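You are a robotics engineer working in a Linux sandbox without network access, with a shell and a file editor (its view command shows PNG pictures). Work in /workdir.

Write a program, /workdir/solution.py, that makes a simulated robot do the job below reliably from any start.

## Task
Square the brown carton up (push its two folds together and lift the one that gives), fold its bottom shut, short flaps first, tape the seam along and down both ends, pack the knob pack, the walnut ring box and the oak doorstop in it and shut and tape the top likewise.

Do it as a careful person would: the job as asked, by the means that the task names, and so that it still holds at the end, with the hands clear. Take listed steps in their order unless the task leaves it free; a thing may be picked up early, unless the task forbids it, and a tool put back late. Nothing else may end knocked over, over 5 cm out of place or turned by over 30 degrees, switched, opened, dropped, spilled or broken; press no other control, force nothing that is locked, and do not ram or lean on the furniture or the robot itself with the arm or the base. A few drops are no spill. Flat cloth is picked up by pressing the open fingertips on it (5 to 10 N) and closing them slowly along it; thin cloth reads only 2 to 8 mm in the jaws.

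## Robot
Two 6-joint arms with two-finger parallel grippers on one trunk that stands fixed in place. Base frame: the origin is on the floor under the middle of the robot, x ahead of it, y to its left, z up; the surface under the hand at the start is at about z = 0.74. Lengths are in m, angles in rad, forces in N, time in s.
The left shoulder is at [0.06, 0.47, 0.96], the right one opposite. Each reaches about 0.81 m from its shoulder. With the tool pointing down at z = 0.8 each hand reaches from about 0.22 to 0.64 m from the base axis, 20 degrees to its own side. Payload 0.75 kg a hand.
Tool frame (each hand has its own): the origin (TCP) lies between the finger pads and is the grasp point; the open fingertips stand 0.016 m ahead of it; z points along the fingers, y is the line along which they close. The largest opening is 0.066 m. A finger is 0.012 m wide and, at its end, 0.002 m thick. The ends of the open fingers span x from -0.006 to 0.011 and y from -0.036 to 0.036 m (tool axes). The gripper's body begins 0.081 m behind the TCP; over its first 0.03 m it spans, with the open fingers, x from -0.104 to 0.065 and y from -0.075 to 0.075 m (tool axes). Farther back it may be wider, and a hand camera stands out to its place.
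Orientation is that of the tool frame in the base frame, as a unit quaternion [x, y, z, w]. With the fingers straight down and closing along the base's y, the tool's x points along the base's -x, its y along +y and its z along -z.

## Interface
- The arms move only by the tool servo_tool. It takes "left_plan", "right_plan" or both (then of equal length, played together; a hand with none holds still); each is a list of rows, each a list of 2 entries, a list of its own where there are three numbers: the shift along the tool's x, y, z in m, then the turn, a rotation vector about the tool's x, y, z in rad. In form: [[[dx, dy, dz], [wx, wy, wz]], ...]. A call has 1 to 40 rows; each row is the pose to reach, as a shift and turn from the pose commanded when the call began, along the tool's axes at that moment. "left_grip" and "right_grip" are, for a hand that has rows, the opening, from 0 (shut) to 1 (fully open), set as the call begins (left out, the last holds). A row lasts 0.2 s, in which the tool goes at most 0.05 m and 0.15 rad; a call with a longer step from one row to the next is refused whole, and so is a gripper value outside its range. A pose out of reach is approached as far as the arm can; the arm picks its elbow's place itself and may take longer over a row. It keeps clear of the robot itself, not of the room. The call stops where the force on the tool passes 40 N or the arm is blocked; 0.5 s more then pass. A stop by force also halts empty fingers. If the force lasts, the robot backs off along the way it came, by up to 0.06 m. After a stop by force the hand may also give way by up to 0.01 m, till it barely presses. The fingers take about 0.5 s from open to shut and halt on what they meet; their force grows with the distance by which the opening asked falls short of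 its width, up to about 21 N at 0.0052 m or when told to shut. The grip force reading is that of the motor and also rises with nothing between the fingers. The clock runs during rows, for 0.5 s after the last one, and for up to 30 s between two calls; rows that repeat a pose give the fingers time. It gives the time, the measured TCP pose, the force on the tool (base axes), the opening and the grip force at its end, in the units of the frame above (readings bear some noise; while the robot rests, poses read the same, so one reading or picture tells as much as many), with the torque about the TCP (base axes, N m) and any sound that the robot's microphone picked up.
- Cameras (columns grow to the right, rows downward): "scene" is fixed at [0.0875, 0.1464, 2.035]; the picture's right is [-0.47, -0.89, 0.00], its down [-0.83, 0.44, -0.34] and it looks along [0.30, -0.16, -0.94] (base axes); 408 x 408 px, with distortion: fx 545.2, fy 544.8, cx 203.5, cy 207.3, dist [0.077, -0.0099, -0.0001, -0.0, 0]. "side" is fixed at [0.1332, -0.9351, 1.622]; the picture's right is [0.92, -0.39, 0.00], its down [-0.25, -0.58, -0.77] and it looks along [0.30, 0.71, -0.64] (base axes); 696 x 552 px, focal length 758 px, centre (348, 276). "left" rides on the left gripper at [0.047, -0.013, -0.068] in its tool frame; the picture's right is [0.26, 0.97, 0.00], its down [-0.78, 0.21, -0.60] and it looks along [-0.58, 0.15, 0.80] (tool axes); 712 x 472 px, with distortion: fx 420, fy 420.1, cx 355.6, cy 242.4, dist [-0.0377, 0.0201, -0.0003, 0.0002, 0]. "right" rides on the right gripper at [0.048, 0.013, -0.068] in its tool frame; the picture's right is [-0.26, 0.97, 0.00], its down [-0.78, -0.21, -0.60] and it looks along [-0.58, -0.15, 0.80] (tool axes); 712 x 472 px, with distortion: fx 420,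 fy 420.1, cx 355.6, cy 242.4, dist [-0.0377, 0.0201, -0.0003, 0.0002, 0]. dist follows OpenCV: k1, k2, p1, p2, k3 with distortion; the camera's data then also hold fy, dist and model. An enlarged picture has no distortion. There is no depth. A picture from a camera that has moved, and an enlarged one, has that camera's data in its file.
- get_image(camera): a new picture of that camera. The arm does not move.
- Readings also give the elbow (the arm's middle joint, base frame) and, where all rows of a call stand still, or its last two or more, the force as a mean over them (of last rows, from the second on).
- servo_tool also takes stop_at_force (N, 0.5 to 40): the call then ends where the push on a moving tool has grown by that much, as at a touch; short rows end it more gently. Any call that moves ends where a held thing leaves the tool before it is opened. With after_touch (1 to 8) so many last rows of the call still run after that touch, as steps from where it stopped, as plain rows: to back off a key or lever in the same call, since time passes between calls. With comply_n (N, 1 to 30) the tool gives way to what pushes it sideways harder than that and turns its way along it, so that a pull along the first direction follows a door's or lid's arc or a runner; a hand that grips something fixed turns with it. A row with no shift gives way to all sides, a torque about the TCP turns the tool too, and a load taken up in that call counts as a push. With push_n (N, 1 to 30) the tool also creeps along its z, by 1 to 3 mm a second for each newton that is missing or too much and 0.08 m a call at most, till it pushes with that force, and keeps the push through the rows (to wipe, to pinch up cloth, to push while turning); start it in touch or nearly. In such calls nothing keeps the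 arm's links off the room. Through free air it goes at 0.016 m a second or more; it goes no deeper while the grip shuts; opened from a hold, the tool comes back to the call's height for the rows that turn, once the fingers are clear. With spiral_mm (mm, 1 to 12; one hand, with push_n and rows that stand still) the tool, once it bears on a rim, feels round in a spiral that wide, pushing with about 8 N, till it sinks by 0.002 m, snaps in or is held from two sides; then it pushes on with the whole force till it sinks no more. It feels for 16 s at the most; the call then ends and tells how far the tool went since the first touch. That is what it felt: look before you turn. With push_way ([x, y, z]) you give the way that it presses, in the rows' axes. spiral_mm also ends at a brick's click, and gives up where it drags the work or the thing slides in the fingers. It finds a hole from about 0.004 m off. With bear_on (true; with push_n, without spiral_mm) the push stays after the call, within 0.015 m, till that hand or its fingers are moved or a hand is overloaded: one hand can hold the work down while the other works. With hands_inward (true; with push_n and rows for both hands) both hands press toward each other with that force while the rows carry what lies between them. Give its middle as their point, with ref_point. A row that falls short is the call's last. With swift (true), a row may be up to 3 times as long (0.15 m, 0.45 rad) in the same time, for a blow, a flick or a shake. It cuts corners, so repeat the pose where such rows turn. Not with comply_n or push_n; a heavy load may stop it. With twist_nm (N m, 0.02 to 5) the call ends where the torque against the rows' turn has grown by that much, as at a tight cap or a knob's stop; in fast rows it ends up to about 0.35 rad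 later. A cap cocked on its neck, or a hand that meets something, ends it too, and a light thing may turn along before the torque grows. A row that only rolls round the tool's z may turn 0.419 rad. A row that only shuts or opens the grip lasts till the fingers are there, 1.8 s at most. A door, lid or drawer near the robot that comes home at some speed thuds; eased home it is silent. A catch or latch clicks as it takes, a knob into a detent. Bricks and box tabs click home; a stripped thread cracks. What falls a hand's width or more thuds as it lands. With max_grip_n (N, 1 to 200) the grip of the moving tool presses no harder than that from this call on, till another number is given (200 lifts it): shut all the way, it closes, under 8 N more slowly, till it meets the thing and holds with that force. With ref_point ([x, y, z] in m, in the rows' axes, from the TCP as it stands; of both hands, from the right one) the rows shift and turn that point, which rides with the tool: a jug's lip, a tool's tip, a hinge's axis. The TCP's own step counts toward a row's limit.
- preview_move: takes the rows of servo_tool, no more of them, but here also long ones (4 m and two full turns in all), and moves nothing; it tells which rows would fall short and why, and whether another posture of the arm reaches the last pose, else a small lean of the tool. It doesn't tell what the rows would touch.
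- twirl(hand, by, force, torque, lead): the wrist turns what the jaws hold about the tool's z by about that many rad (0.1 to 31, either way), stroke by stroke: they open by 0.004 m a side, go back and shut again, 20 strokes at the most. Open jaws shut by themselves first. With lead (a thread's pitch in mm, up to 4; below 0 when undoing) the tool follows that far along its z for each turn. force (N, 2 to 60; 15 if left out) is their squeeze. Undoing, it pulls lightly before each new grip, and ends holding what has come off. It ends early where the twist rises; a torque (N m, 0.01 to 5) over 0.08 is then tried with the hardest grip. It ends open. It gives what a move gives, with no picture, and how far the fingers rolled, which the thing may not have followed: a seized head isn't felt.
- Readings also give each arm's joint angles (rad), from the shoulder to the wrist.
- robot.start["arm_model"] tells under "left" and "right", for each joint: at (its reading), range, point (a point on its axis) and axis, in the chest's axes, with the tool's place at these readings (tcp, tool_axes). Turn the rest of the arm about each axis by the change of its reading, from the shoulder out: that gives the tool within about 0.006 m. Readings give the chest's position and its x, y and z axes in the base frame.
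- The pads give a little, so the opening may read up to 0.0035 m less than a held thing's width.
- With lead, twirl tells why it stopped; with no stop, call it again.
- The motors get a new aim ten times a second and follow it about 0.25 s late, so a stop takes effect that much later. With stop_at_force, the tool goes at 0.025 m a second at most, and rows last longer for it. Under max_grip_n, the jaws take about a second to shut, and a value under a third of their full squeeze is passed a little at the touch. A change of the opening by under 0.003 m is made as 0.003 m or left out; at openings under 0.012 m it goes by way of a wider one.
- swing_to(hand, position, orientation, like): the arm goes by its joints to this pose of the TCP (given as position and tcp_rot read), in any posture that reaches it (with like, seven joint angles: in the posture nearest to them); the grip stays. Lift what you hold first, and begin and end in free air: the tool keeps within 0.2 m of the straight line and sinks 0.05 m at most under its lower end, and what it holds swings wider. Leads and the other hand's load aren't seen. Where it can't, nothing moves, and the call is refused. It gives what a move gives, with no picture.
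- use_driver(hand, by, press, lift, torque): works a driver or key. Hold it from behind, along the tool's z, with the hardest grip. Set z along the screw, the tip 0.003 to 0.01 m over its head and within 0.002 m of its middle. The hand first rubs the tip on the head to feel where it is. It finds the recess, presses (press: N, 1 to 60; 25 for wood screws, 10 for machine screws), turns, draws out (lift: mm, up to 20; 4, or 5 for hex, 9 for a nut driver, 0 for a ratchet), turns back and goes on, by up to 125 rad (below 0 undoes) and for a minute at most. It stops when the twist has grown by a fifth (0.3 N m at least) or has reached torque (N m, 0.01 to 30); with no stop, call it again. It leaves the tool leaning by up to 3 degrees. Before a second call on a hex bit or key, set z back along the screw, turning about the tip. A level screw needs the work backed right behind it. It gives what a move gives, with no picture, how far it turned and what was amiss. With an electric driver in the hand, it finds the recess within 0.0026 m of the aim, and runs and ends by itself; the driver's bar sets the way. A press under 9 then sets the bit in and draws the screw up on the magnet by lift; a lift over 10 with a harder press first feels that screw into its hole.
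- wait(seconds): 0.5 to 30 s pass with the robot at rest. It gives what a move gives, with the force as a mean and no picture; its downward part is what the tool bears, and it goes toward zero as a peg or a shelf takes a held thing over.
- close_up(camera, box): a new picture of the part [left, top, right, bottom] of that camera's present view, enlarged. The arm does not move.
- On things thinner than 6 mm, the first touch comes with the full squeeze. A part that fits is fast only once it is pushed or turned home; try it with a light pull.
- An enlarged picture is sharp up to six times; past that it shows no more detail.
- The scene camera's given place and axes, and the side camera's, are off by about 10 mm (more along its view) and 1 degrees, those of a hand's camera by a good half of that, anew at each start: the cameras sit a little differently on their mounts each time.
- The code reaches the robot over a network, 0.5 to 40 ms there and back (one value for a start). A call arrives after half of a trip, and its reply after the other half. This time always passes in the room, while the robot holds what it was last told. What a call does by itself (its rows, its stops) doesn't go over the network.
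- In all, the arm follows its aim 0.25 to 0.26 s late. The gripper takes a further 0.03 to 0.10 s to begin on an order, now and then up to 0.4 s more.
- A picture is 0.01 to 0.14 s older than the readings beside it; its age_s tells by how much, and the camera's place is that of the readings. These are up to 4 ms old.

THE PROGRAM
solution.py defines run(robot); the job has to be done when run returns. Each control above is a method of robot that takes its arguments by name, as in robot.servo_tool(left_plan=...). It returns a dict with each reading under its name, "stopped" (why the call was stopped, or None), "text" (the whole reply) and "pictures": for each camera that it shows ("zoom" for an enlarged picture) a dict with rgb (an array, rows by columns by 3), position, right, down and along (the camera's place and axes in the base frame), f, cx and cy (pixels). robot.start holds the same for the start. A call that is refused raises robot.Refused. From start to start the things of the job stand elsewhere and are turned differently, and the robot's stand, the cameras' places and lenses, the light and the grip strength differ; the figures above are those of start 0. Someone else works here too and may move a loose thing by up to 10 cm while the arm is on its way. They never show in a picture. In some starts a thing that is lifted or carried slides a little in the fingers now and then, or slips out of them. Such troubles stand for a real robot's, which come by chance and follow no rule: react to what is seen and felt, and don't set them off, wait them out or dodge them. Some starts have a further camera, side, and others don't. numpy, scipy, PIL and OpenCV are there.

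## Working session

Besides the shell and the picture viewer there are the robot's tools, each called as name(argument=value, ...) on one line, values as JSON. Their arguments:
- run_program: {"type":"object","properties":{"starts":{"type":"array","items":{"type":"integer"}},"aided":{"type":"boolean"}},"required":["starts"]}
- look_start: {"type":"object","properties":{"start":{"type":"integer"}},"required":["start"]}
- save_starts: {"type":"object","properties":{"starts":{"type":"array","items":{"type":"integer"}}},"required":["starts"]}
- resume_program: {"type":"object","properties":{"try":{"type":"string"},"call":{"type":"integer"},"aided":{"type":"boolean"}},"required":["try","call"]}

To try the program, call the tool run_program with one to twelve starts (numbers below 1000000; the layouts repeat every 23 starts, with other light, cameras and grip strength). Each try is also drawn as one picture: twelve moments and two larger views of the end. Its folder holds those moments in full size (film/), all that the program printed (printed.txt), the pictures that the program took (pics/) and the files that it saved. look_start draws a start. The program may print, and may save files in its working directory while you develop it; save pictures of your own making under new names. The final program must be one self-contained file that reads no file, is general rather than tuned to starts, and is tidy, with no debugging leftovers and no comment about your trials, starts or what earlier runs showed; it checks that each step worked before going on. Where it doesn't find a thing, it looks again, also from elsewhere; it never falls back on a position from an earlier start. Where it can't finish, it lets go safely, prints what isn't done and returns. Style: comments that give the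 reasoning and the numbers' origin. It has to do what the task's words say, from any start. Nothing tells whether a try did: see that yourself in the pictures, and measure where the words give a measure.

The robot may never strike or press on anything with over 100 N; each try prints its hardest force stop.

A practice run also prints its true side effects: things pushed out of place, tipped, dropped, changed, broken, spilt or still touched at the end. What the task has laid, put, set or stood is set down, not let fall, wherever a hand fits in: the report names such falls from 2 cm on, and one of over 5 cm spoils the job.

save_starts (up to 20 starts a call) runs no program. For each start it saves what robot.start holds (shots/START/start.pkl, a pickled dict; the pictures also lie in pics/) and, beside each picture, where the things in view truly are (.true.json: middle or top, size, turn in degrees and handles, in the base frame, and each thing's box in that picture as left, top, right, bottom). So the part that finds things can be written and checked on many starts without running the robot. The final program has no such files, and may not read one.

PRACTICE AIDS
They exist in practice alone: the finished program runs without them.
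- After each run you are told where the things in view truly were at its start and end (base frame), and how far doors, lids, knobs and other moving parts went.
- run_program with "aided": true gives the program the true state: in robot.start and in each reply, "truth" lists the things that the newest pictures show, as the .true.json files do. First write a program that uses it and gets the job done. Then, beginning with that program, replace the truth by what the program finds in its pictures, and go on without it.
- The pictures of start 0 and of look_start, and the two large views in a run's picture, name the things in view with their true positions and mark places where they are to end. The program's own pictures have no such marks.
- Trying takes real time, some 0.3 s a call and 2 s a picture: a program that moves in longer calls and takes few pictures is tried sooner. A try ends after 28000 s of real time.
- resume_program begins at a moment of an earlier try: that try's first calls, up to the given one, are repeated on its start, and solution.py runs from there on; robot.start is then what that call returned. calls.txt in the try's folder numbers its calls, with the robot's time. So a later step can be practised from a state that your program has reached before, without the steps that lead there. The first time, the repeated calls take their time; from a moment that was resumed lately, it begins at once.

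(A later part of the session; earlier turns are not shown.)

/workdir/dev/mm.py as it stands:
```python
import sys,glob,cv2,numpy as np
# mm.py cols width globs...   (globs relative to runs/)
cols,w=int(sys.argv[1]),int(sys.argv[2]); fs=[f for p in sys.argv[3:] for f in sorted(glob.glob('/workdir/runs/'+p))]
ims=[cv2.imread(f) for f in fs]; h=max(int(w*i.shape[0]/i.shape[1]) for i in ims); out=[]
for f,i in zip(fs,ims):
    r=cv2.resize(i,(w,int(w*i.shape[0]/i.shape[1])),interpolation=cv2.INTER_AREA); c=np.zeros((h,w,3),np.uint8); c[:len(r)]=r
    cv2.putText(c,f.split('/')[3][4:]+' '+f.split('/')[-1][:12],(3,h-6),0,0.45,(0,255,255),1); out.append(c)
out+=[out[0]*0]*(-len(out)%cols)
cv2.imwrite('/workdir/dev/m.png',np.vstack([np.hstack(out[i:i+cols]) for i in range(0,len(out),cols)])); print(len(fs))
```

```bash
cd /workdir; cat dev/harness.py dev/full.py dev/build.sh; cat src/f_items.py
```

```text
# ================= development harness (not part of the final program) =================
import pickle, os, time, traceback
np.set_printoptions(precision=4, suppress=True, linewidth=200)
import sys,types
def _reg():
    m=types.ModuleType(__name__); m.__dict__.update(globals()); sys.modules[__name__]=m
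class Spy:
    def __init__(s,r,n=0): s.r=r; s.n=n; s.start=r.start; s.Refused=r.Refused; s.last=r.start; s.T={}; s.note(r.start); s.g=None
    def note(s,r):
        s.last=r
        for t in r.get('truth',[]): s.T[t['name']]=dict(t,n=s.n)
    def __getattr__(s,name):
        def f(**k):
            r=getattr(s.r,name)(**k); s.n+=1; _trace(s,name,k,r); s.note(r)
            if r.get('stopped'): print(s.n,'STOP',r['stopped'][:110])
            if r.get('sound'): print(s.n,'SOUND',r['sound'])
            return r
        return f
    def car(s,tag=''):
        T={t['name'].replace('brown carton','').strip():t for t in s.last.get('truth',[]) if 'brown carton' in t['name']}
        c=T.get(''); w=T.get('left wall') or T.get('right wall') or {}
        print(s.n,tag,':',*((*np.int32(np.round(np.array(c['centre'])*1e3)),int(c['yaw']),c['tilt']) if c else ()),'W',w.get('now'),' '.join(''.join(x[0] for x in n.split()[:2])+f"{t['now']:.0f}" for n,t in sorted(T.items(),key=lambda a:a[0].split()[1:]+[a[0]]) if 'flap' in n and abs(t['now'])>2),end='')
def dump(obj,f):
    _reg(); r=obj.robot; obj.robot=None
    try: pickle.dump(obj,open(f,'wb'))
    finally: obj.robot=r
def load(f,robot=None):
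    _reg(); o=pickle.load(open(f,'rb')); o.robot=robot; return o
_play=Mover.play
def _dplay(s,postures,**k):
    n0=s.robot.n
    try: _play(s,postures,**k)
    except Failed as e:
        print(s.robot.n,'PLAY',str(e)[:130])
        if 'row' in str(e) and 'force' not in str(e):
            for a,P in postures.items():
                P=np.array(P); i=np.argmin([distance(a.nominal(q),a.reading)[1]+5*distance(a.nominal(q),a.reading)[0] for q in P]); print('   ',a.name,i,len(P),'plan',P[i],'read',a.joints)
        raise
Mover.play=_dplay
QUIET=False
def _note(s,thing,views,state,support,in_sight):
    R=s.robot; n={'carton':'brown carton','tape gun':'red tape gun'}.get(thing.name,thing.name); t=R.T.get(n)
    if not(QUIET and support>=.8 and in_sight>=.35): print(R.n,'see',thing.name[:6],np.round(state[:2]*1e3).astype(int),np.round(state[2:]).astype(int),'%.2f %.2f'%(support,in_sight),'|',t and (t['centre'][:2],t['yaw']) if t and t['n']>=R.n-1 else '')
    for i,v in enumerate(views):
        im=np.uint8(np.clip(v.rgb,0,255)).copy()
        for q in thing.outline(state): cv2.polylines(im,[cv2.convexHull(np.int32(v.project(q)*16))],True,(0,255,0) if support>=.7 and in_sight>=.25 else (255,0,0),1,cv2.LINE_AA,4)
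        cv2.putText(im,f'{R.n} {support:.2f}',(4,22),0,0.8,(0,0,255),2); cv2.imwrite(f'see_{R.n:03d}_{i}.jpg',im[...,::-1])
Watcher.note=_note
def _dbg(s,*a):
    R=s.robot
    if isinstance(a[0],str) and a[0]=='seat':
        print(R.n,'hold',a[0][:4],np.r_[a[1][:3]*1e3,np.degrees(a[1][3:])].round().astype(int),'%.2f'%a[2],['%.3f'%h.width for h in s.arms]); return
    if R.aided and not any(t["name"]=="brown carton" for t in R.last.get("truth",[])): R.get_image(camera="scene")
    R.car(' '.join(str(np.round(x).astype(int) if isinstance(x,list) else x) for x in a if isinstance(x,(str,int,float)) or isinstance(x,list) and len(x)==3))
    for h in s.arms: print(' |',h.name[0],*((h.goal-h.pose)[:3,3]*1e3).round().astype(int),'w%.0f'%(h.width*1e3),end='')
    print()
Job.debug=_dbg
def begin(robot,res=None):
    R=Spy(robot,res[1] if res else 0); R.aided='truth' in robot.start
    R.g=load(f'/workdir/runs/{res[0]}/at_{res[1]}.pkl',R) if res else Job(R)
    return R.g
def mark(g,tag):
    print('==',tag,g.robot.n); dump(g,f'at_{g.robot.n}.pkl')
SHOT=[0]
def shot(g,tag,point=None,size=0.4,side=True,hand=None):
    """debug pictures: scene zoom and side zoom about a point"""
    R=g.robot; point=np.array(point if point is not None else (*g.carton.state[:2],0.84)); ims=[]
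    ims.append(g.zoom(point,size).rgb)
    if side and 'side' in R.start['pictures']:
        v=View(R.start['pictures']['side'],np.eye(4)); h=size/2/v.pixel_size(point); u,w=np.clip(v.project(point),h,v.size-h)
        ims.append(R.close_up(camera='side',box=[int(u-h),int(w-h),int(u+h),int(w+h)])['pictures']['zoom']['rgb'])
    if hand: ims.append(R.get_image(camera=hand)['pictures'][hand]['rgb'])
    for i,im in enumerate(ims):
        im=np.uint8(np.clip(im,0,255)).copy(); cv2.putText(im,f'{R.n} {tag}',(4,26),0,0.9,(255,0,0),2); cv2.imwrite(f'shot_{R.n:03d}_{i}.jpg',im[...,::-1])
def guarded(f):
    def run(robot):
        try: f(robot)
        except Exception:
            t=traceback.format_exc().splitlines(); print('\n'.join([l.strip()[20:] for l in t if l.strip().startswith('File')][-5:]+t[-1:]))
        robot.close_up(camera='scene',box=[0,0,20,20])
    return run
TRACE=[False]
_play2=Mover.play
def _tplay(s,postures,**k):
    try: _play2(s,postures,**k)
    finally:
        if TRACE[0]:
            L=s.robot.last
            print(s.robot.n,*[f"{h.name[0]} {(h.pose[:3,3]*1e3).round().astype(int)} c{((h.command-h.reading)[:3,3]*1e3).round().astype(int)} F{np.round(L[h.name+'_wrist_force']).astype(int)}".replace('  ',' ').replace('[ ','[') for h in postures])
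Mover.play=_tplay
_dbg0=Job.debug
def _dbg2(s,*a):
    if isinstance(a[0],str) and a[0]=='tape':
        print(s.robot.n,'tape %.2f'%a[1],np.round(np.array(a[2])*1e3))
        for i,v in enumerate(a[3]): cv2.imwrite(f'tape_{s.robot.n:04d}_{i}.jpg',np.uint8(np.clip(v.rgb,0,255))[...,::-1])
    elif VERB[0] or (isinstance(a[0],str) and a[0] in KEY): _dbg0(s,*a)
VERB=[True]; KEY=set()
Job.debug=_dbg2
def flow(g,first=0,last=99,tries=4):
    steps=[("cal",g.calibrate),("survey",g.survey),("square",g.square_up),("stand",g.stand_up),("bottom",g.shut),("over",g.turn_over)]+[(n,g.pack) for n in("one","two","three")]+[("top",g.shut)]
    for name,step in steps[first:last]:
        if not any(g.succeeds(step) for _ in range(tries)): print('NOT DONE',name); return
        mark(g,name)
import builtins
def print(*a,**k):
    with open('log.txt','a') as f: builtins.print(*a,**k,file=f)
_succ=Job.succeeds
def _dsucc(s,step,*a):
    def wrapped(*a):
        try: step(*a)
        except Exception as e:
            t=traceback.extract_tb(e.__traceback__); print(s.robot.n,'FAIL','>'.join(f.name for f in t[1:] if f.name[0] not in '_<' and f.name not in('play','move','stay'))[:110],':',str(e)[:100])
            try: shot(s,'fail',size=0.6,side=False)
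            except Exception: pass
            raise
    return _succ(s,wrapped,*a)
Job.succeeds=_dsucc
_lg=Job.let_go
def _dlg(s):
    try: _lg(s)
    except Exception as e:
        print(s.robot.n,'FAIL let_go','>'.join(f.name for f in traceback.extract_tb(e.__traceback__)[1:] if f.name[0] not in '_<')[:80],str(e)[:100]); raise
Job.let_go=_dlg
def _trace(s,name,k,r):
    g=getattr(s,'g',None)
    with open('trace.txt','a') as f:
        fr=[x.name for x in traceback.extract_stack()[::-1] if x.name not in('play','move','stay','_dplay','_tplay','f','_trace','<dictcomp>','<genexpr>')][:2]
        o=[str(s.n),name[:5],'<'.join(fr)]
        if g and name=='servo_tool':
            for h in g.arms:
                if h.name+'_plan' in k:
                    j=np.delete(r[h.name+'_joint angles'],2); p=h.actual(j)[:3,3]
                    o.append(f"{h.name[0]} {(p*1e3).round().astype(int)} c{((place(h.command@shift(z=-TIP)@motion(*k[h.name+'_plan'][-1]),(0,0,TIP))-h.nominal(j)[:3,3])*1e3).round().astype(int)} F{np.round(r[h.name+'_wrist_force']).astype(int)} w{r[h.name+'_grip_width']*1e3:.0f}")
        for t in r.get('truth',[]):
            if t['name'] in('brown carton','knob pack','walnut ring box','oak doorstop','red tape gun'):
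                old=s.T.get(t['name']); c=np.array(t['centre'])
                if old is None or norm(c-old['centre'])>0.008: o.append(f"[{t['name'].split()[-1]} {(c*1e3).round().astype(int)} {t['yaw']:.0f} t{t.get('tilt',0):.0f}]")
        builtins.print(' '.join(' '.join(o).split()).replace('[ ','['),file=f)
def true_roller(g):
    """true roller in the true carton frame (mm), carton centre and yaw, twist of the gun against what is reckoned"""
    R=g.robot
    if not all(any(t['name']==n for t in R.last.get('truth',[])) for n in('brown carton','red tape gun')): R.get_image(camera='scene')
    c,u=R.T['brown carton'],R.T['red tape gun']; yaw=TAPE_YAW+wrap(c['yaw']-TAPE_YAW,180); F=turn_z(yaw)
    side=np.sign((g.carton.state[:2]-c['centre'][:2])@F[:2,1]); C=shift(*c['centre'][:2],TABLE+g.rim)@F@shift(y=side*0.067)
    G=g.right.pose@inv(g.held); d=np.subtract(u['handles'][0],u['centre']); d=d/norm(d)
    loc=G[:3,:3].T@d; a0=np.degrees(np.arctan2(-17,-94)); tw=wrap(np.degrees(np.arctan2(loc[1],loc[0]))-a0); sw=np.degrees(np.arcsin(loc[2]))
    Gt=G@turn_y(sw)@turn_z(tw); Gt[:3,3]=np.array(u['centre'])-Gt[:3,:3]@(0,0,0.029)
    I=lambda v:' '.join('%d'%round(x) for x in v)
    return f"true [{I(place(inv(C)@Gt,ROLLER)*1e3)}] own [{I(place(inv(C)@G,ROLLER)*1e3)}] tw {tw:.0f} sw {sw:.0f} C {I(C[:2,3]*1e3)} {yaw:.0f} fl {max(abs(t['now']-90) for n,t in R.T.items() if 'flap' in n and 'now' in t and ('front' in n or 'back' in n) and ('bottom' in n)==(g.rim==RIM_BOTTOM_UP)):.0f} lead {I(F[:3,:3].T@g.right.lead*1e3)} d{norm(g.right.deeper)*1e3:.0f}"+('' if u['n']>=R.n-1 else ' OLD')
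_dbg3=Job.debug
def _dbg4(s,*a):
    if isinstance(a[0],str) and a[0]=='roll' and s.robot.aided: print(s.robot.n,'roll',*np.round(a[1]).astype(int),true_roller(s))
    else: _dbg3(s,*a)
Job.debug=_dbg4
_lt=Job.lay_tape
def _dlt(s): mark(s,'gun'); _lt(s)
Job.lay_tape=_dlt
@guarded
def run(robot):
    global QUIET; QUIET=False
    flow(begin(robot),tries=4)
#!/bin/bash
# build.sh [exp.py]: solution.py = src + harness + experiment; without arguments the final program
cd /workdir
cat src/*.py > dev/lib.py
if [ $# -gt 0 ]; then cat src/*.py dev/harness.py "$@" > solution.py; else cat src/*.py > solution.py; fi
python3 -m py_compile solution.py


# ------------------------------------------------------------------------------------ moving items

WORK = np.array([0.37, -0.03])      # where both hands reach all of the standing carton
# What the standing carton takes up as it is turned there, and the hands' bulky sides as they turn it over.
STANDING_ROOM = [place(on_table(*WORK), solid) for solid in (
    cylinder(0, 0, 125, (0, 160)), block((-50, 50), (150, 215), (0, 160)), block((-50, 50), (-215, -150), (0, 160)))]
PACKING_PLACE = on_table(*WORK) @ shift(-0.005, 0.015)      # the left arm is at full stretch here
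PACK_TILT = 24      # lifts the hand's bulky side over the carton's standing flap

# A way to take an item: the arm, and the hand's pose in the item's frame.
Way = namedtuple("Way", "arm grip")


class Handler(Watcher):
    """Picks the items up and sets them aside."""

    packing = False     # the carton stands where it will while the next item is taken up

    def survey(self):
        """Finds everything, and which part of the table is there to set things on."""
        for thing in (self.carton, self.gun, *self.items):
            self.find(thing)
        self.park()
        # The things have been laid out well clear of the stands.
        self.left.far = self.right.far = far = max(self.left.far, np.vstack(self.others(None))[:, 0].max() + 0.025)
        x, y, _ = Plan.points().T.swapaxes(1, 2)
        self.table = self.table_top(self.overview()) & (x > 0.282) & (x < far - 0.009) & (y > self.gun.state[1])
        self.feel_table()

    def table_top(self, view):
        """The cells of the grey surface that runs on from between the things without a sharp edge; its shadows are soft."""
        points = Plan.points()
        pixels = view.project(points)
        steps = cv2.morphologyEx(np.dstack([view.light, view.warm]), cv2.MORPH_GRADIENT, np.ones((3, 3))).max(2)
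        light, warm, step = sample(view.light, pixels, -9.0), sample(view.warm, pixels), sample(steps, pixels)
        bare = (light > -0.7) & (light < 0.25) & (np.abs(warm) < 0.2) & (step < 0.15)
        _, parts = cv2.connectedComponents(cv2.morphologyEx(np.uint8(bare), cv2.MORPH_OPEN, np.ones((7, 7))))
        feet = np.vstack(self.others(None))
        between = Plan.covered([np.array([thing.pose[:3, 3] for thing in (self.carton, self.gun, *self.items)])])
        top = Plan.covered([np.vstack([feet, points[np.isin(parts, parts[between]) & (parts > 0)]])], 1.0)
        return cv2.erode(np.uint8(top), np.ones((3, 3))) > 0    # which keeps things off its wooden edge

    def feel_table(self):
        """Lowers each shut hand on a bare spot until it stays behind, which ties the heights of arms and camera to the table."""
        touches = []
        for arm in self.arms:
            spots = Plan.points()[self.table & ~Plan.covered(self.others(None), 1.0, 0.035)]
            spots = (shift(*spot) @ DOWN for spot in spots[np.argsort(norm(spots - (*WORK, TABLE), axis=1))])
            spot = next(spot for spot in spots if norm(arm.wrist(spot)) < arm.REACH - 0.02)
            self.approach({arm: [shift(z=0.1) @ spot, spot]}, grip=0.0)
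            self.move({arm: shift(z=0.058) @ spot})     # no thing is this tall, in case one is put there
            self.learn([arm])
            while arm.pose[2, 3] - arm.goal[2, 3] < 0.006:
                if arm.goal[2, 3] < TABLE - 0.03:
                    raise Failed("the table is not felt")
                self.rise([arm], -0.008 if arm.goal[2, 3] > TABLE + 0.01 else -0.004)
            touches.append((arm, arm.joints, inv(arm.nominal(arm.joints)) @ arm.reading))
            self.debug("felt %.4f" % arm.pose[2, 3])
            self.rise([arm], 0.1)
            self.park(arm)
            for thing in (self.carton, *self.items):
                self.find(thing)
            if (Plan.covered(self.others(None), 1.0, 0.018) & Plan.covered([spot[None, :3, 3]])).any():
                raise Failed("something has been put where the table was to be felt")
        self.touches = touches
        self.solve()

    @staticmethod
    def over(hand):
        """A pose short of a grip, from which the hand's camera sees what is to be gripped."""
        return shift(z=0.03) @ hand @ shift(0.02, 0, -0.05)

    def in_the_way_of(self, item, *more, margin=0.0):
        """Heights over the table, each with the cells in which something reaches up to it."""
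        solids = self.others(item) + list(more)
        return [(high, Plan.covered([s for s in solids if low < s[:, 2].max() - TABLE <= high], 1.0, margin))
                for low, high in ((0.015, 0.042), (0.042, 0.065), (0.065, 0.18))]

    def can_work(self, arm, hand, item, blocked):
        """Whether the arm gets down to a grip on the table, with room for the opened fingers."""
        if norm(arm.wrist(hand)) > arm.REACH - 0.005:
            return False
        solids = [np.vstack(ends) for ends in zip(hand_at(hand, item.opening), hand_at(self.over(hand), item.opening))]
        if any(cells.any() and (Plan.covered(solids, height) & cells).any() for height, cells in blocked):
            return False
        posture = arm.posture_for([hand, self.over(hand)])
        return posture is not None and posture[4] > 0 and arm.stays_clear([posture], TABLE + 0.003, margin=0.01)

    def ways(self, item, pose, blocked, leans):
        """The ways to take an item at a pose: those that serve for packing, and others for each of the leans.

        A hand that tilts along the item, or leans a little across it, reaches farther.
        """
        grips = [item.grip(turn, item.off_centre, PACK_TILT) for turn in range(0, 360, item.period)]
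        for lean, tilt, turn in itertools.product(leans, (20, 0, 45, -20, -45), range(0, 360, min(item.period, 180))):
            along = 0.03 * cos(turn) if item.period == 360 else -0.8 * item.off_centre * tilt / 45
            grips.append(item.grip(turn, along, tilt, lean))
        return (Way(arm, grip) for grip, arm in itertools.product(grips, self.arms)
                if self.can_work(arm, pose @ grip, item, blocked))

    def free_spots(self, item, zones):
        """Poses for the item on the table, outside the zones and clear of all else; the remotest first."""
        gun = place(self.gun.pose, np.vstack([*GUN_SHAPE, ROLLER]))
        taken = [Plan.covered(self.others(item), 1.0, 0.018), Plan.covered([gun], 1.0, 0.045), *zones]
        free, points, spots = np.uint8(self.table & ~np.any(taken, axis=0)), Plan.points(), []
        for yaw in range(0, 360, 30):
            corners = place(turn_z(yaw), item.shape()[0])[:, :2] / Plan.CELL + 17
            footprint = cv2.fillConvexPoly(np.zeros((35, 35), np.uint8), cv2.convexHull(np.int32(corners + 0.5)), 1)
            spots += [(x, y, yaw) for x, y, _ in points[cv2.erode(free, footprint) > 0]]
        spots = np.random.default_rng(0).permutation(spots)[:400]
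        return [on_table(*spot) for spot in sorted(spots, key=lambda spot: -spot[0] - abs(spot[1]))]

    def plan_move(self, item, zones):
        """A way and a spot outside the first zone, and as many more as can be; if possible one to pack the item from.

        Where no arm reaches both the item and such a spot, it is a spot from which the other arm can go on.
        """
        def moves(start, spots, leans):
            ways = list(self.ways(item, start, now, leans))
            return ((way, spot) for spot in spots for way in ways if self.can_work(way.arm, spot @ way.grip, item, now))

        now = self.in_the_way_of(item)
        carton = place(self.carton.facing(0) if self.packing else PACKING_PLACE, block((-105, 105), (-76, 76), (0, 166)))
        later, ample = (self.in_the_way_of(item, carton, margin=margin) for margin in (0, 0.008))
        midway = self.free_spots(item, [])
        midway.sort(key=lambda spot: norm(spot[:2, 3] - (0.3, -0.1 * np.sign(item.state[1]))))
        demands = [(zones[:count], leans) for count in range(len(zones), 0, -1) for leans in ((), (0,))]
        for outside, leans in demands or [([], ())]:
            goals = [spot for spot in self.free_spots(item, outside) if any(self.ways(item, spot, later, leans))]
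            goals.sort(key=lambda spot: not any(self.ways(item, shift(0.008) @ spot, ample, leans)))    # some to spare
            relays = (move for move in itertools.islice(moves(item.pose, midway, (0, 15, -15)), 0, 100, 10)
                      if any(moves(move[1], goals, (0,))))
            direct = itertools.chain(moves(item.pose, goals, (0,)), moves(item.pose, goals, (15, -15)))
            if move := next(direct, None) or next(relays, None):
                return move
        return None

    def seat(self, arm, grip, shape, field, views, swivels=(0,), twist=0.02):
        """Sees how a thing sits in the fingers, where it may slide and swivel. Returns that grip and how well it fits."""
        def solids(x):
            return [place(arm.pose @ motion(x[:3], x[3:]) @ inv(grip), solid) for solid in shape]

        spread = np.array([0.005, 0.001, 0.005, twist, 0.07, twist])
        found, support, _ = max((fit(views, field, solids, np.radians([0, 0, 0, 0, swivel, 0]), spread)
                                 for swivel in swivels), key=lambda result: result[1])
        self.debug("seat", found, support, (views, solids(found), arm.pose))
        grip = grip @ inv(motion(found[:3], found[3:])) if support > 0.55 else grip
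        arm.load = [place(inv(grip), solid) for solid in shape]
        return grip, support

    def check_hold(self, arm, item, grip):
        if arm.width < 0.012:
            raise Failed(f"the {item.name} is not in the hand")
        return self.seat(arm, grip, item.shape(), item.field, [self.hand_view(arm)])[0]

    def pick(self, item, choose):
        """Takes the item up as choose() has it, which returns a way and a place; returns arm, grip and that place."""
        def plan():
            chosen[:] = way, _ = choose()
            hand = item.pose @ way.grip
            return {way.arm: [self.over(hand), hand]}

        chosen = []
        self.close_in(item, plan, by_hand=True, grip=item.opening / FULL_OPEN)
        (arm, grip), target = chosen
        hand = item.pose @ grip
        self.settle({arm: shift(z=0.028) @ hand}, step=0.015)
        self.settle({arm: hand}, step=0.01, within=0.0025)
        self.grip([arm], 0)
        item.seen = False
        arm.load = [place(inv(grip), solid) for solid in item.shape()]
        arm.put_back = partial(self.set_down, arm, item, grip, item.pose)
        self.move({arm: [shift(z=0.025) @ hand, self.over(hand)]}, step=0.015)
        if abs(arm.width - item.width) > 0.008:
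            raise Failed(f"the {item.name} is not held squarely")
        self.check_hold(arm, item, grip)
        return arm, grip, target

    def set_down(self, arm, item, grip, spot):
        self.approach({arm: [self.over(spot @ grip), spot @ grip]}, hold=2)
        self.learn([arm])
        seat = self.check_hold(arm, item, grip)
        # What has swivelled in the fingers is levelled by the table.
        hand = shift(*(spot @ seat)[:3, 3] - (spot @ grip)[:3, 3]) @ spot @ grip
        self.settle({arm: shift(z=0.025) @ hand}, within=0.003)
        self.settle({arm: hand}, step=0.008, within=0.003)
        self.grip([arm], item.opening)
        arm.load = []
        item.state, item.seen = np.r_[spot[:2, 3], yaw_of(spot)], True
        self.move({arm: [shift(z=0.025) @ hand, self.over(hand)]})
        self.park(arm)

    def set_aside(self, item, zones):
        def choose():
            if move := self.plan_move(item, zones):
                return move
            raise Failed(f"there is no room for the {item.name}")

        self.find(item)
        arm, grip, spot = self.pick(item, choose)
        self.set_down(arm, item, grip, spot)

    def rearrange(self, misplaced, zones):
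        """Sets items aside until none is misplaced. Where one cannot be moved, its neighbour makes room for the hand."""
        stuck = []
        for _ in range(10):
            for item in self.items:
                self.find(item)
            if not any(map(misplaced, self.items)):
                return
            # From left to right, as the room on the left is scarce and only the left arm reaches it.
            item = min(filter(misplaced, self.items), key=lambda item: (stuck.count(item), -item.state[1]))
            neighbours = sorted(self.items, key=lambda other: norm(other.state[:2] - item.state[:2]))[1:]
            if stuck.count(item) > len(neighbours) + 1:
                break
            if item in stuck and neighbours:
                self.succeeds(self.set_aside, neighbours[(stuck.count(item) - 1) % len(neighbours)],
                              [Plan.covered(item.solids(), margin=0.11), *zones, Plan.covered(STANDING_ROOM)])
            if not self.succeeds(self.set_aside, item, zones):
                stuck.append(item)
        raise Failed("the items cannot be put where they are needed")

    def make_room(self, needed, *later):
        """Clears the items from under the solids of the next step, and if possible from those of later ones."""
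        crowded = Plan.covered(needed, margin=0.008)
        self.rearrange(lambda item: (Plan.covered(item.solids()) & crowded).any(),
                       [Plan.covered(solids, margin=0.016) for solids in (needed, *later, STANDING_ROOM)])
```

```bash
cd /workdir; ls runs/100_start48/ | grep -E "see_(69|70|71)|shot"; grep -n "gun" runs/100_start48/trace.txt | tail -5; python3 dev/mm.py 3 520 '100_start48/see_696*' '100_start48/see_708*' '100_start48/see_711*'
```

```text
see_696_0.jpg
see_698_0.jpg
see_700_0.jpg
see_702_0.jpg
see_705_0.jpg
see_708_0.jpg
see_711_0.jpg
see_714_0.jpg
see_718_0.jpg
shot_691_0.jpg
shot_715_0.jpg
shot_737_0.jpg
shot_759_0.jpg
686:686 servo take_gun<shut r [408 -453 1005] c[-2 2 14] F[6 0 -4] w22 [gun [425 -434 969] 18 t61]
687:687 servo swing<swing_gun r [443 -362 1026] c[1 0 11] F[-7 -3 -6] w22 [gun [440 -338 988] 50 t69]
688:688 servo swing<swing_gun r [448 -346 1021] c[0 -1 17] F[5 3 -4] w22 [gun [418 -329 983] 104 t68]
689:689 servo swing<swing_gun r [439 -335 1021] c[0 0 16] F[3 3 -3] w22 [gun [398 -343 985] 152 t66]
690:690 servo swing<swing_gun r [428 -335 1022] c[-6 3 12] F[-1 -2 -1] w0 [gun [394 -548 768] 150 t177]
3
```

View /workdir/dev/m.png

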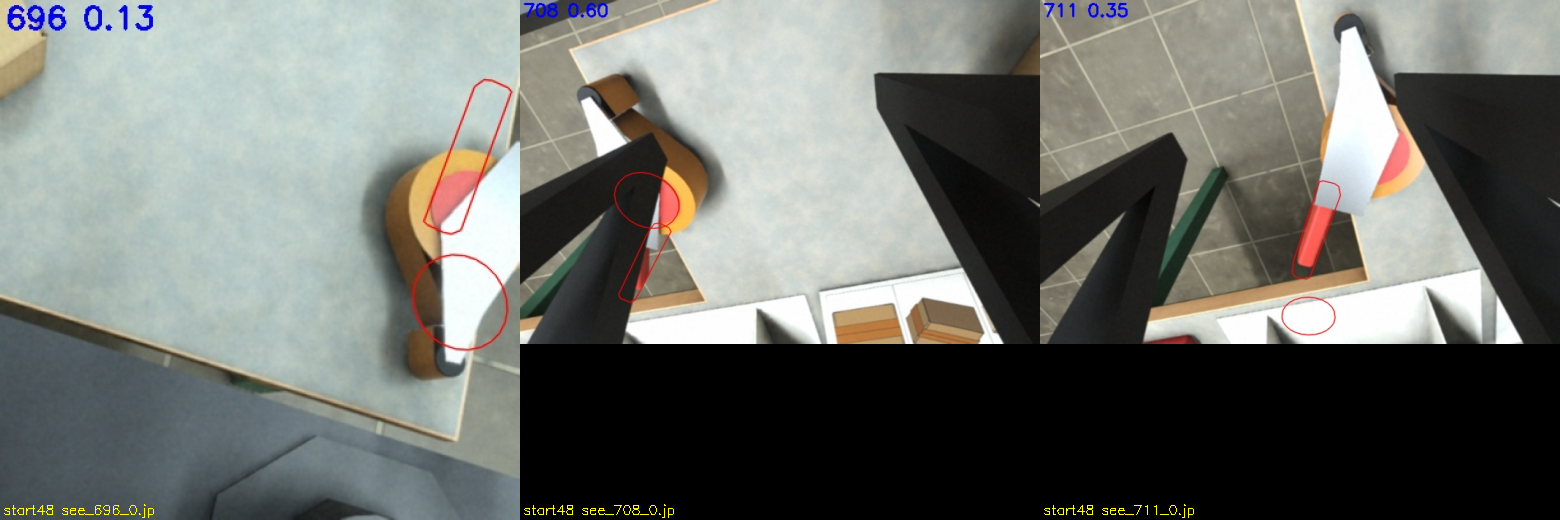

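```bash
cd /workdir; cat src/a_core.py
```

```text
"""Squares up a flat carton, shuts and tapes its bottom, packs three things, shuts and tapes its top.

Lengths are in metres. Poses are 4 x 4 matrices; a hand's pose is that of the point between its
fingertips, with the tool's axes. Joint angles are in radians, all other angles in degrees.
"""
import itertools
import re
from collections import namedtuple
from contextlib import suppress
from functools import partial

import cv2
import numpy as np
from scipy.optimize import least_squares
from scipy.spatial.transform import Rotation

TABLE = 0.74        # height of the table top; both hands feel for it, which ties all heights to it
TIP = 0.016         # the fingertips stand this far ahead of the TCP
FULL_OPEN = 0.066


class Failed(Exception):
    """A step did not have the effect that it should have."""


# ---------------------------------------------------------------------------------------- geometry

def shift(x=0.0, y=0.0, z=0.0):
    pose = np.eye(4)
    pose[:3, 3] = x, y, z
    return pose


def motion(offset, rotvec):
    pose = shift(*offset)
    pose[:3, :3] = cv2.Rodrigues(np.asarray(rotvec, float))[0]
    return pose


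def turn_x(angle):
    return motion((0, 0, 0), (np.radians(angle), 0, 0))


def turn_y(angle):
    return motion((0, 0, 0), (0, np.radians(angle), 0))


def turn_z(angle):
    return motion((0, 0, 0), (0, 0, np.radians(angle)))


def on_table(x, y, yaw=0.0):
    return shift(x, y, TABLE) @ turn_z(yaw)


def yaw_of(pose):
    return np.degrees(np.arctan2(pose[1, 0], pose[0, 0]))


def rotvec_of(pose):
    return Rotation.from_matrix(pose[:3, :3]).as_rotvec()


def place(pose, points):
    return np.asarray(points, float) @ pose[:3, :3].T + pose[:3, 3]


def blend(a, b, share):
    """The pose that lies the given share of the way from a to b."""
    pose = a @ motion((0, 0, 0), share * rotvec_of(inv(a) @ b))
    pose[:3, 3] = a[:3, 3] + share * (b[:3, 3] - a[:3, 3])
    return pose


def distance(a, b):
    """How far apart two poses are, as a length and as an angle in radians."""
    return norm(a[:3, 3] - b[:3, 3]), norm(rotvec_of(inv(a) @ b))


def wrap(angle, period=360.0):
    return (angle + period / 2) % period - period / 2


def sin(angle):
    return np.sin(np.radians(angle))


def cos(angle):
    return np.cos(np.radians(angle))


def block(xs, ys, zs):
    """The corners of a block; its bounds are given in millimetres."""
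    return np.array(list(itertools.product(xs, ys, zs)), float) / 1000


inv, norm = np.linalg.inv, np.linalg.norm
DOWN = turn_y(180)  # fingers down and closing along y; the bulky side of the hand points to +x
LEVEL = np.eye(3)[:2]


# -------------------------------------------------------------------------------------------- arms

# The hand as convex solids, measured in pictures of it: finger rail, camera, bulky side, wrist.
HAND_BODY = [block((-21, 21), (-80, 80), (-122, -95)), block((22, 65), (-26, 26), (-113, -88)),
             block((-125, -22), (-22, 22), (-160, -113)), block((-35, 35), (-35, 35), (-230, -120))]


def fingers(width):
    """The last 45 mm of both fingers, which taper to their tips, as measured in pictures."""
    one = np.vstack([block((-1.4, 8.5), (0.2, 1.3), (0,)), block((-18.3, 17.2), (5.1, 21.5), (-45,))])
    return [(one + (0, width / 2, 0)) * (1, side, 1) for side in (1, -1)]


def whole_fingers(width, start=0.0):
    """Both fingers, generously, from a distance behind their tips up to the rail."""
    one = np.vstack([block((-3 - 0.4 * start, 10 + 0.3 * start), (-1, 3 + 0.5 * start), (1 - start,)),
                     block((-30, 30), (-1, 38), (-70, -95))])
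    return [(one + (0, width / 2, 0)) * (1, side, 1) for side in (1, -1)]


def hand_at(pose, width):
    return [place(pose, part) for part in HAND_BODY + whole_fingers(width)]


HAND_POINTS = np.vstack(hand_at(np.eye(4), FULL_OPEN) + fingers(FULL_OPEN))


class Arm:
    """One arm's kinematics, with the errors of its readings: an offset for each joint and a shift."""

    # Link lengths, and the upper arm's built-in bend, as robot.start["arm_model"] has them.
    UPPER, FORE, HAND, BEND = 0.3059, 0.3000, 0.1997 + TIP, 0.1974
    REACH = 0.592   # of the wrist; a stretched arm cannot make up for its sag
    STIFFNESS = np.array([72, 225, 220, 95, 140, 30])   # N m per rad, from the joints' lag under known loads

    def __init__(self, name, start):
        self.name = name
        self.side = 1 if name == "left" else -1
        model = start["arm_model"][name]
        self.shoulder = np.add(model["point"][1], start["chest position"])
        self.limits = np.delete(model["range"], 2, axis=0) + (0.02, -0.02)  # joint 3 is a dummy
        self.errors = np.zeros(9)
        self.load = []      # what the hand holds, as solids in its own frame
        self.put_back = None    # the step that returns this to where it was taken from
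        self.busy = False   # it holds the work, and must not be parked for a better view
        self.far = 0.615    # the leaflets' stands begin here at the nearest
        self.read(start)
        self.rebase()

    def read(self, reply):
        self.joints = np.delete(reply[self.name + "_joint angles"], 2)
        turned = Rotation.from_quat(reply[self.name + "_tcp_rot"]).as_rotvec()
        self.reading = motion(reply[self.name + "_position"], turned) @ shift(z=TIP)
        self.width = reply[self.name + "_grip_width"]
        self.strain = norm(reply[self.name + "_wrist_force"])
        self.pressure = reply[self.name + "_wrist_force"][2] - 2    # on the way down, 2 N of it are the joints' friction

    def rebase(self):
        """Takes the measured pose for the commanded one, as the robot does after a stop."""
        self.command = self.reading
        self.aim_at(self.joints)

    def aim_at(self, posture):
        self.goal, self.posture = self.actual(posture), posture
        self.lead = np.zeros(3)     # how far the command has to lie beyond the goal for the hand to get there
        self.slant = np.zeros(3)    # the same for its attitude, as a rotation vector; this matters only with a long tool
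        self.force = np.zeros(3)    # what the hand is to push with at the goal
        self.point = np.zeros(3)    # where it pushes, in its own frame: with the fingertips or with a tool
        self.deeper = np.zeros(3)   # how much farther than reckoned it has to be sent for that

    def led(self, pose):
        """What has to be commanded for a pose."""
        turned = motion((0, 0, 0), self.slant) @ pose
        return shift(*self.lead + self.deeper + place(pose - turned, self.point)) @ turned

    def leaning(self, lean, roll):
        """The hand's attitude, leaning out to its own side. At a roll of 90 its bulky side is outward, at -90 inward."""
        return turn_x(-self.side * lean) @ turn_z(self.side * roll) @ DOWN

    def nominal(self, joints):
        waist, upper, elbow, roll, pitch, spin = np.degrees(joints)
        base = shift(*self.shoulder) @ turn_z(-self.side * waist)
        wrist = (base @ turn_y(upper + np.degrees(self.BEND)) @ shift(z=self.UPPER)
                 @ turn_y(elbow - 90 - np.degrees(self.BEND)) @ shift(x=self.FORE))
        return (wrist @ turn_x(-self.side * roll) @ turn_y(pitch) @ turn_x(-self.side * spin)
                @ turn_y(90) @ shift(z=self.HAND))

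    def actual(self, joints, errors=None):
        errors = self.errors if errors is None else errors
        return shift(*errors[6:]) @ self.nominal(joints + errors[:6])

    @property
    def pose(self):
        return self.actual(self.joints) @ inv(self.nominal(self.joints)) @ self.reading

    def jacobian(self, joints):
        moved = [place(self.nominal(joints + step), self.point) for step in 1e-5 * np.eye(6)]
        return (moved - place(self.nominal(joints), self.point)) / 1e-5

    def give(self, joints, force):
        """How far the soft joints must be commanded past a posture for the hand to push with a force."""
        return self.jacobian(joints) @ force / self.STIFFNESS if force.any() else 0.0

    def hardness(self):
        """The force for each metre by which fingertips that cannot slide are sent deeper; it is 1 to 5 N a millimetre."""
        jacobian = self.jacobian(self.joints)
        return inv(jacobian.T / self.STIFFNESS @ jacobian)[2, 2]

    def solids(self):
        """The whole arm as convex solids, a little too large, for telling what it hides."""
        pose, bulk = self.pose, block(*[(-48, 48)] * 3)
        waist, upper = np.degrees(self.joints[:2])
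        elbow = place(shift(*self.shoulder) @ turn_z(-self.side * waist) @ turn_y(upper + np.degrees(self.BEND)),
                      (0, 0, self.UPPER))
        links = itertools.pairwise([self.shoulder, elbow, place(pose, (0, 0, -self.HAND))])
        return [np.vstack([bulk + a, bulk + b]) for a, b in links] + hand_at(pose, self.width)

    def wrist(self, pose):
        return pose[:3, 3] - self.HAND * pose[:3, 2] - self.errors[6:] - self.shoulder

    def solutions(self, pose):
        """Both postures (as they would be read) for a pose; one beyond reach gives the stretched arm."""
        wrist = self.wrist(pose)
        span = min(norm(wrist), self.UPPER + self.FORE - 0.004)
        azimuth, rise = np.arctan2(wrist[1], wrist[0]), np.arcsin(wrist[2] / norm(wrist))
        at_shoulder = np.arccos((self.UPPER ** 2 + span ** 2 - self.FORE ** 2) / (2 * self.UPPER * span))
        at_wrist = np.arcsin(np.sin(at_shoulder) * self.UPPER / self.FORE)
        upper, droop = np.pi / 2 - rise - at_shoulder - self.BEND, at_wrist - rise
        rest = inv(turn_z(np.degrees(azimuth)) @ turn_y(np.degrees(droop))) @ pose @ turn_y(-90)
        found = []
        for flip in (1, -1):
            roll = np.arctan2(flip * rest[1, 0], -flip * rest[2, 0])
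            spin = np.arctan2(flip * rest[0, 1], flip * rest[0, 2])
            joints = np.array([-self.side * azimuth, upper, droop + np.pi / 2 - upper, -self.side * roll,
                               flip * np.arccos(np.clip(rest[0, 0], -1, 1)), -self.side * spin])
            found.append(wrap(joints - self.errors[:6], 2 * np.pi))
        return found

    def follow(self, poses, posture, slack):
        """The postures that lead through neighbouring poses from the given one on."""
        path = []
        for pose in poses:
            turns = [wrap(joints - posture, 2 * np.pi) for joints in self.solutions(pose)]
            posture = np.clip(posture + min(turns, key=norm), *self.limits.T)
            short, askew = distance(self.actual(posture), pose)
            if short > slack or askew > 10 * slack:
                raise Failed(f"the {self.name} arm does not reach {np.round(pose[:3, 3], 3)}")
            path.append(posture)
        return path

    def posture_for(self, poses):
        """The posture from which the arm gets through all poses farthest from its joints' ends, or None."""
        if max(norm(self.wrist(pose)) for pose in poses) > self.REACH:
            return None
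        dense = [poses[0]] + interpolate({self: poses[0]}, {self: poses}, 0.03, 0.2)[self]
        best, best_room = None, -np.inf
        for first in self.solutions(poses[0]):
            try:
                path = np.array(self.follow(dense, first, slack=0.002))
            except Failed:
                continue
            room = min((path - self.limits[:, 0])[:, 3:].min(), (self.limits[:, 1] - path)[:, 3:].min())
            if room > best_room:
                best, best_room = path[0], room
        return best

    def parked(self, wrist):
        """The arm drawn in high and to its own side, out of the scene camera's view of the work."""
        return np.r_[-0.7, -0.65, 2.2, wrist]

    def route(self, end, obstacles):
        """Postures up to `end`, so close to each other that the robot follows the same joint path."""
        def through(*stops):
            return [joints for a, b in itertools.pairwise(stops)
                    for joints in np.linspace(a, b, int(np.abs(b - a).max() / 0.12) + 2)[1:]]

        def raised(joints, height):
            pose = self.actual(joints)
            pose[2, 3] = height + max(self.actual(ends)[2, 3] for ends in (start, end))
            return np.clip(min(self.solutions(pose), key=lambda other: norm(other - joints)), *self.limits.T)

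        def drawn_in(joints, share):
            return joints + share * (self.parked(joints[3:]) - joints)

        # The arm goes no farther out of its way than it must, and rather keeps a load over the table.
        start = self.posture
        floor = min(TABLE + 0.08, *(self.outline(joints)[:, 2].min() - 0.005 for joints in (start, end)))
        detours = ([(drawn_in, 0)] + [(raised, height) for height in (0.01, 0.04, 0.1, 0.2) if self.load]
                   + [(drawn_in, share) for share in (0.3, 0.6, 1)])
        for detour, amount in detours:
            path = through(start, detour(start, amount), detour(end, amount), end)
            if self.stays_clear(path, floor, obstacles):
                break
        return path

    def outline(self, joints):
        return place(self.actual(joints), np.vstack([HAND_POINTS, *self.load]))

    def stays_clear(self, postures, floor, obstacles=(), margin=0.03):
        """Whether hand and load stay above a floor, the robot's stand and upright cylinders, and short of the leaflets.

        The stand reaches to x = 0.2 and z = 0.833. Leaflets that face the robot lean back; those that face away
        overhang to 35 mm behind their foot.
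        """
        x, y, z = np.vstack([self.outline(joints) for joints in postures]).T
        return (np.all(z > np.where(x < 0.2 + margin, 0.833 + 0.6 * margin, floor))
                and np.all((x < self.far + np.minimum(0.005 + 0.45 * (z - TABLE), 0.03)) | (z > 1.03))
                and all(np.all((z > top) | (np.hypot(x - cx, y - cy) > radius)) for cx, cy, radius, top in obstacles))


def interpolate(starts, paths, step, turn):
    """Fills in poses, the same number for each arm, so that none is more than a step from the last."""
    dense = {arm: [starts[arm]] for arm in paths}
    for i in range(max(map(len, paths.values()))):
        legs = {arm: (dense[arm][-1], path[min(i, len(path) - 1)]) for arm, path in paths.items()}
        count = max(np.max(np.divide(distance(*leg), (step, turn))) for leg in legs.values())
        count = max(1, int(np.ceil(count - 1e-6)))
        for arm, leg in legs.items():
            dense[arm] += [blend(*leg, (j + 1) / count) for j in range(count)]
    return {arm: poses[1:] for arm, poses in dense.items()}


def together(steps):
    """Turns a list of poses for several hands into a path for each hand."""
    return {arm: [poses[arm] for poses in steps] for arm in steps[0]}


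class Mover:
    """Moves the hands to true poses, in spite of the readings' errors and the soft joints."""

    def __init__(self, robot):
        self.robot = robot
        self.left, self.right = self.arms = Arm("left", robot.start), Arm("right", robot.start)

    def play(self, postures, grip=None, hold=1, **options):
        """Sends the arms through postures, as rows of tool poses."""
        paths = {arm: [arm.nominal(joints) @ shift(z=-TIP) for joints in path] for arm, path in postures.items()}
        rows = interpolate({arm: arm.command @ shift(z=-TIP) for arm in paths}, paths, 0.048, 0.145)
        rows = {arm: poses + poses[-1:] * hold for arm, poses in rows.items()}
        if grip is not None:
            options.update({arm.name + "_grip": grip[arm] if isinstance(grip, dict) else grip for arm in rows})
        for first in range(0, max(map(len, rows.values())), 40):
            for arm, poses in rows.items():
                steps = [shift(z=TIP) @ inv(arm.command) @ pose for pose in poses[first:first + 40]]
                options[arm.name + "_plan"] = [[s[:3, 3].tolist(), rotvec_of(s).tolist()] for s in steps]
            reply = self.robot.servo_tool(**options)
            short = next((reply[key] for key in reply if "out of reach" in key), None)
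            played = int(re.search(r"\d+", short)[0]) if short else 40     # a row that falls short is the call's last
            for arm in self.arms:
                arm.read(reply)
                if reply["stopped"]:
                    arm.rebase()
                elif arm in rows:
                    arm.command = rows[arm][first:first + played][-1] @ shift(z=TIP)
                    if short:
                        arm.aim_at(arm.joints)
            if reply["stopped"] or short:
                raise Failed(reply["stopped"] or short)

    def move(self, paths, step=0.03, turn=0.12, push=None, **options):
        """Moves straight through true poses; on the way each hand's push changes to the given one, or to none."""
        paths = {arm: path if isinstance(path, list) else [path] for arm, path in paths.items()}
        dense = interpolate({arm: arm.goal for arm in paths}, paths, step, turn)
        postures, forces, push = {}, {}, push or {}
        for arm, poses in dense.items():
            arm.deeper *= arm in push
            slack = 0.012 + distance(arm.goal, arm.led(arm.goal))[0]
            postures[arm] = arm.follow([arm.led(pose) for pose in poses], arm.posture, slack)
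            forces[arm] = np.linspace(arm.force, push.get(arm, np.zeros(3)), len(poses) + 1)[1:]
        self.play({arm: [joints + arm.give(joints, force) for joints, force in zip(path, forces[arm])]
                   for arm, path in postures.items()}, **options)
        for arm, poses in dense.items():
            arm.goal, arm.posture, arm.force = poses[-1], postures[arm][-1], forces[arm][-1]

    def learn(self, arms, axes=np.eye(3), point=(0, 0, 0), within=0.0):
        """Leads from now on by what the hands' point trails along the axes. Returns the arms that trailed."""
        lags = {arm: axes.T @ axes @ (place(arm.goal, point) - place(arm.pose, point)) for arm in arms}
        trailing = [arm for arm in arms if norm(lags[arm]) > within]
        for arm in trailing:
            arm.lead = np.clip(arm.lead + 0.9 * lags[arm], -0.03, (0.03, 0.03, 0.04))
        return trailing

    def settle(self, paths, within=0.002, axes=np.eye(3), point=(0, 0, 0), **options):
        """Moves, then corrects along the given axes until the hands' point is where it should be."""
        self.move(paths, **options)
        self.catch_up(paths, within, axes, point)

    def catch_up(self, arms, within, axes=np.eye(3), point=(0, 0, 0)):
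        for _ in range(4):
            # Friction alone reads up to 15 N; a hand that reads 25 N is held up by something.
            trailing = self.learn([arm for arm in arms if arm.strain < 25], axes, point, within)
            if not trailing:
                break
            self.stay(trailing)

    def press(self, paths, force, within=2.5, **options):
        """Moves while pressing down, then corrects the hands' heights until each of them reads that force."""
        self.move(paths, push={arm: (0, 0, -force) for arm in paths}, **options)
        for _ in range(4):
            amiss = [arm for arm in paths if abs(arm.pressure - force) > within]
            if not amiss:
                break
            for arm in amiss:
                arm.deeper[2] -= np.clip(0.8 * (force - arm.pressure) / arm.hardness(), -0.005, 0.005)
            self.stay(amiss)

    def stay(self, arms, **options):
        self.move({arm: arm.goal for arm in arms}, push={arm: arm.force for arm in arms}, **options)

    def grip(self, arms, width):
        self.stay(arms, grip=min(width / FULL_OPEN, 1.0), hold=3)

    def rise(self, arms, height, **options):
        self.move({arm: shift(z=height) @ arm.goal for arm in arms}, **options)

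    def obstacles(self):
        return []

    def swing(self, postures, **options):
        """Goes joint by joint to postures, by way of the parking place where the direct way is unsafe."""
        for arm, end in postures.items():
            if arm.posture[4] * end[4] < 0:
                self.bend_over(arm, end)
        self.play({arm: arm.route(end, self.obstacles()) for arm, end in postures.items()}, **options)
        for arm, end in postures.items():
            arm.aim_at(end)
            if np.abs(arm.joints - end).max() > 0.5:
                arm.aim_at(arm.joints)
                raise Failed(f"the {arm.name} arm ended in another posture")

    def bend_over(self, arm, end):
        """Bends the wrist to its other side. Rows of poses cannot lead through a straight wrist."""
        before, after = (arm.parked((end[3], np.copysign(0.5, joints[4]), end[5])) for joints in (arm.posture, end))
        self.swing({arm: before}, hold=0)
        self.swing_to(arm, after)

    def swing_to(self, arm, posture):
        """Leaves the way to the robot. Unlike rows, this commands a pose outright, so that it is known exactly afterward."""
        tcp = arm.nominal(posture) @ shift(z=-TIP)
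        arm.read(self.robot.swing_to(hand=arm.name, position=tcp[:3, 3].tolist(), like=np.insert(posture, 2, 0).tolist(),
                                     orientation=Rotation.from_matrix(tcp[:3, :3]).as_quat().tolist()))
        arm.command = arm.nominal(posture)
        arm.aim_at(posture)

    @staticmethod
    def postures_for(plans):
        postures = {arm: arm.posture_for(plan) for arm, plan in plans.items()}
        if any(posture is None for posture in postures.values()):
            raise Failed("the work is out of reach")
        return postures

    def approach(self, plans, **options):
        """Swings to the first pose of each plan, in a posture that serves for the whole plan."""
        self.swing(self.postures_for(plans), **options)

    @staticmethod
    def in_reach(plan, options):
        """The first of the options for which the arms get through plan(option)."""
        for option in options:
            if all(arm.posture_for(poses) is not None for arm, poses in plan(option).items()):
                return option
        raise Failed("the work is out of reach")

    def park(self, *arms):
        away = {arm: arm.parked(arm.posture[3:]) for arm in arms or self.arms if not arm.busy}
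        away = {arm: posture for arm, posture in away.items() if np.abs(posture - arm.posture).max() > 0.05}
        if away:
            self.swing(away)
```

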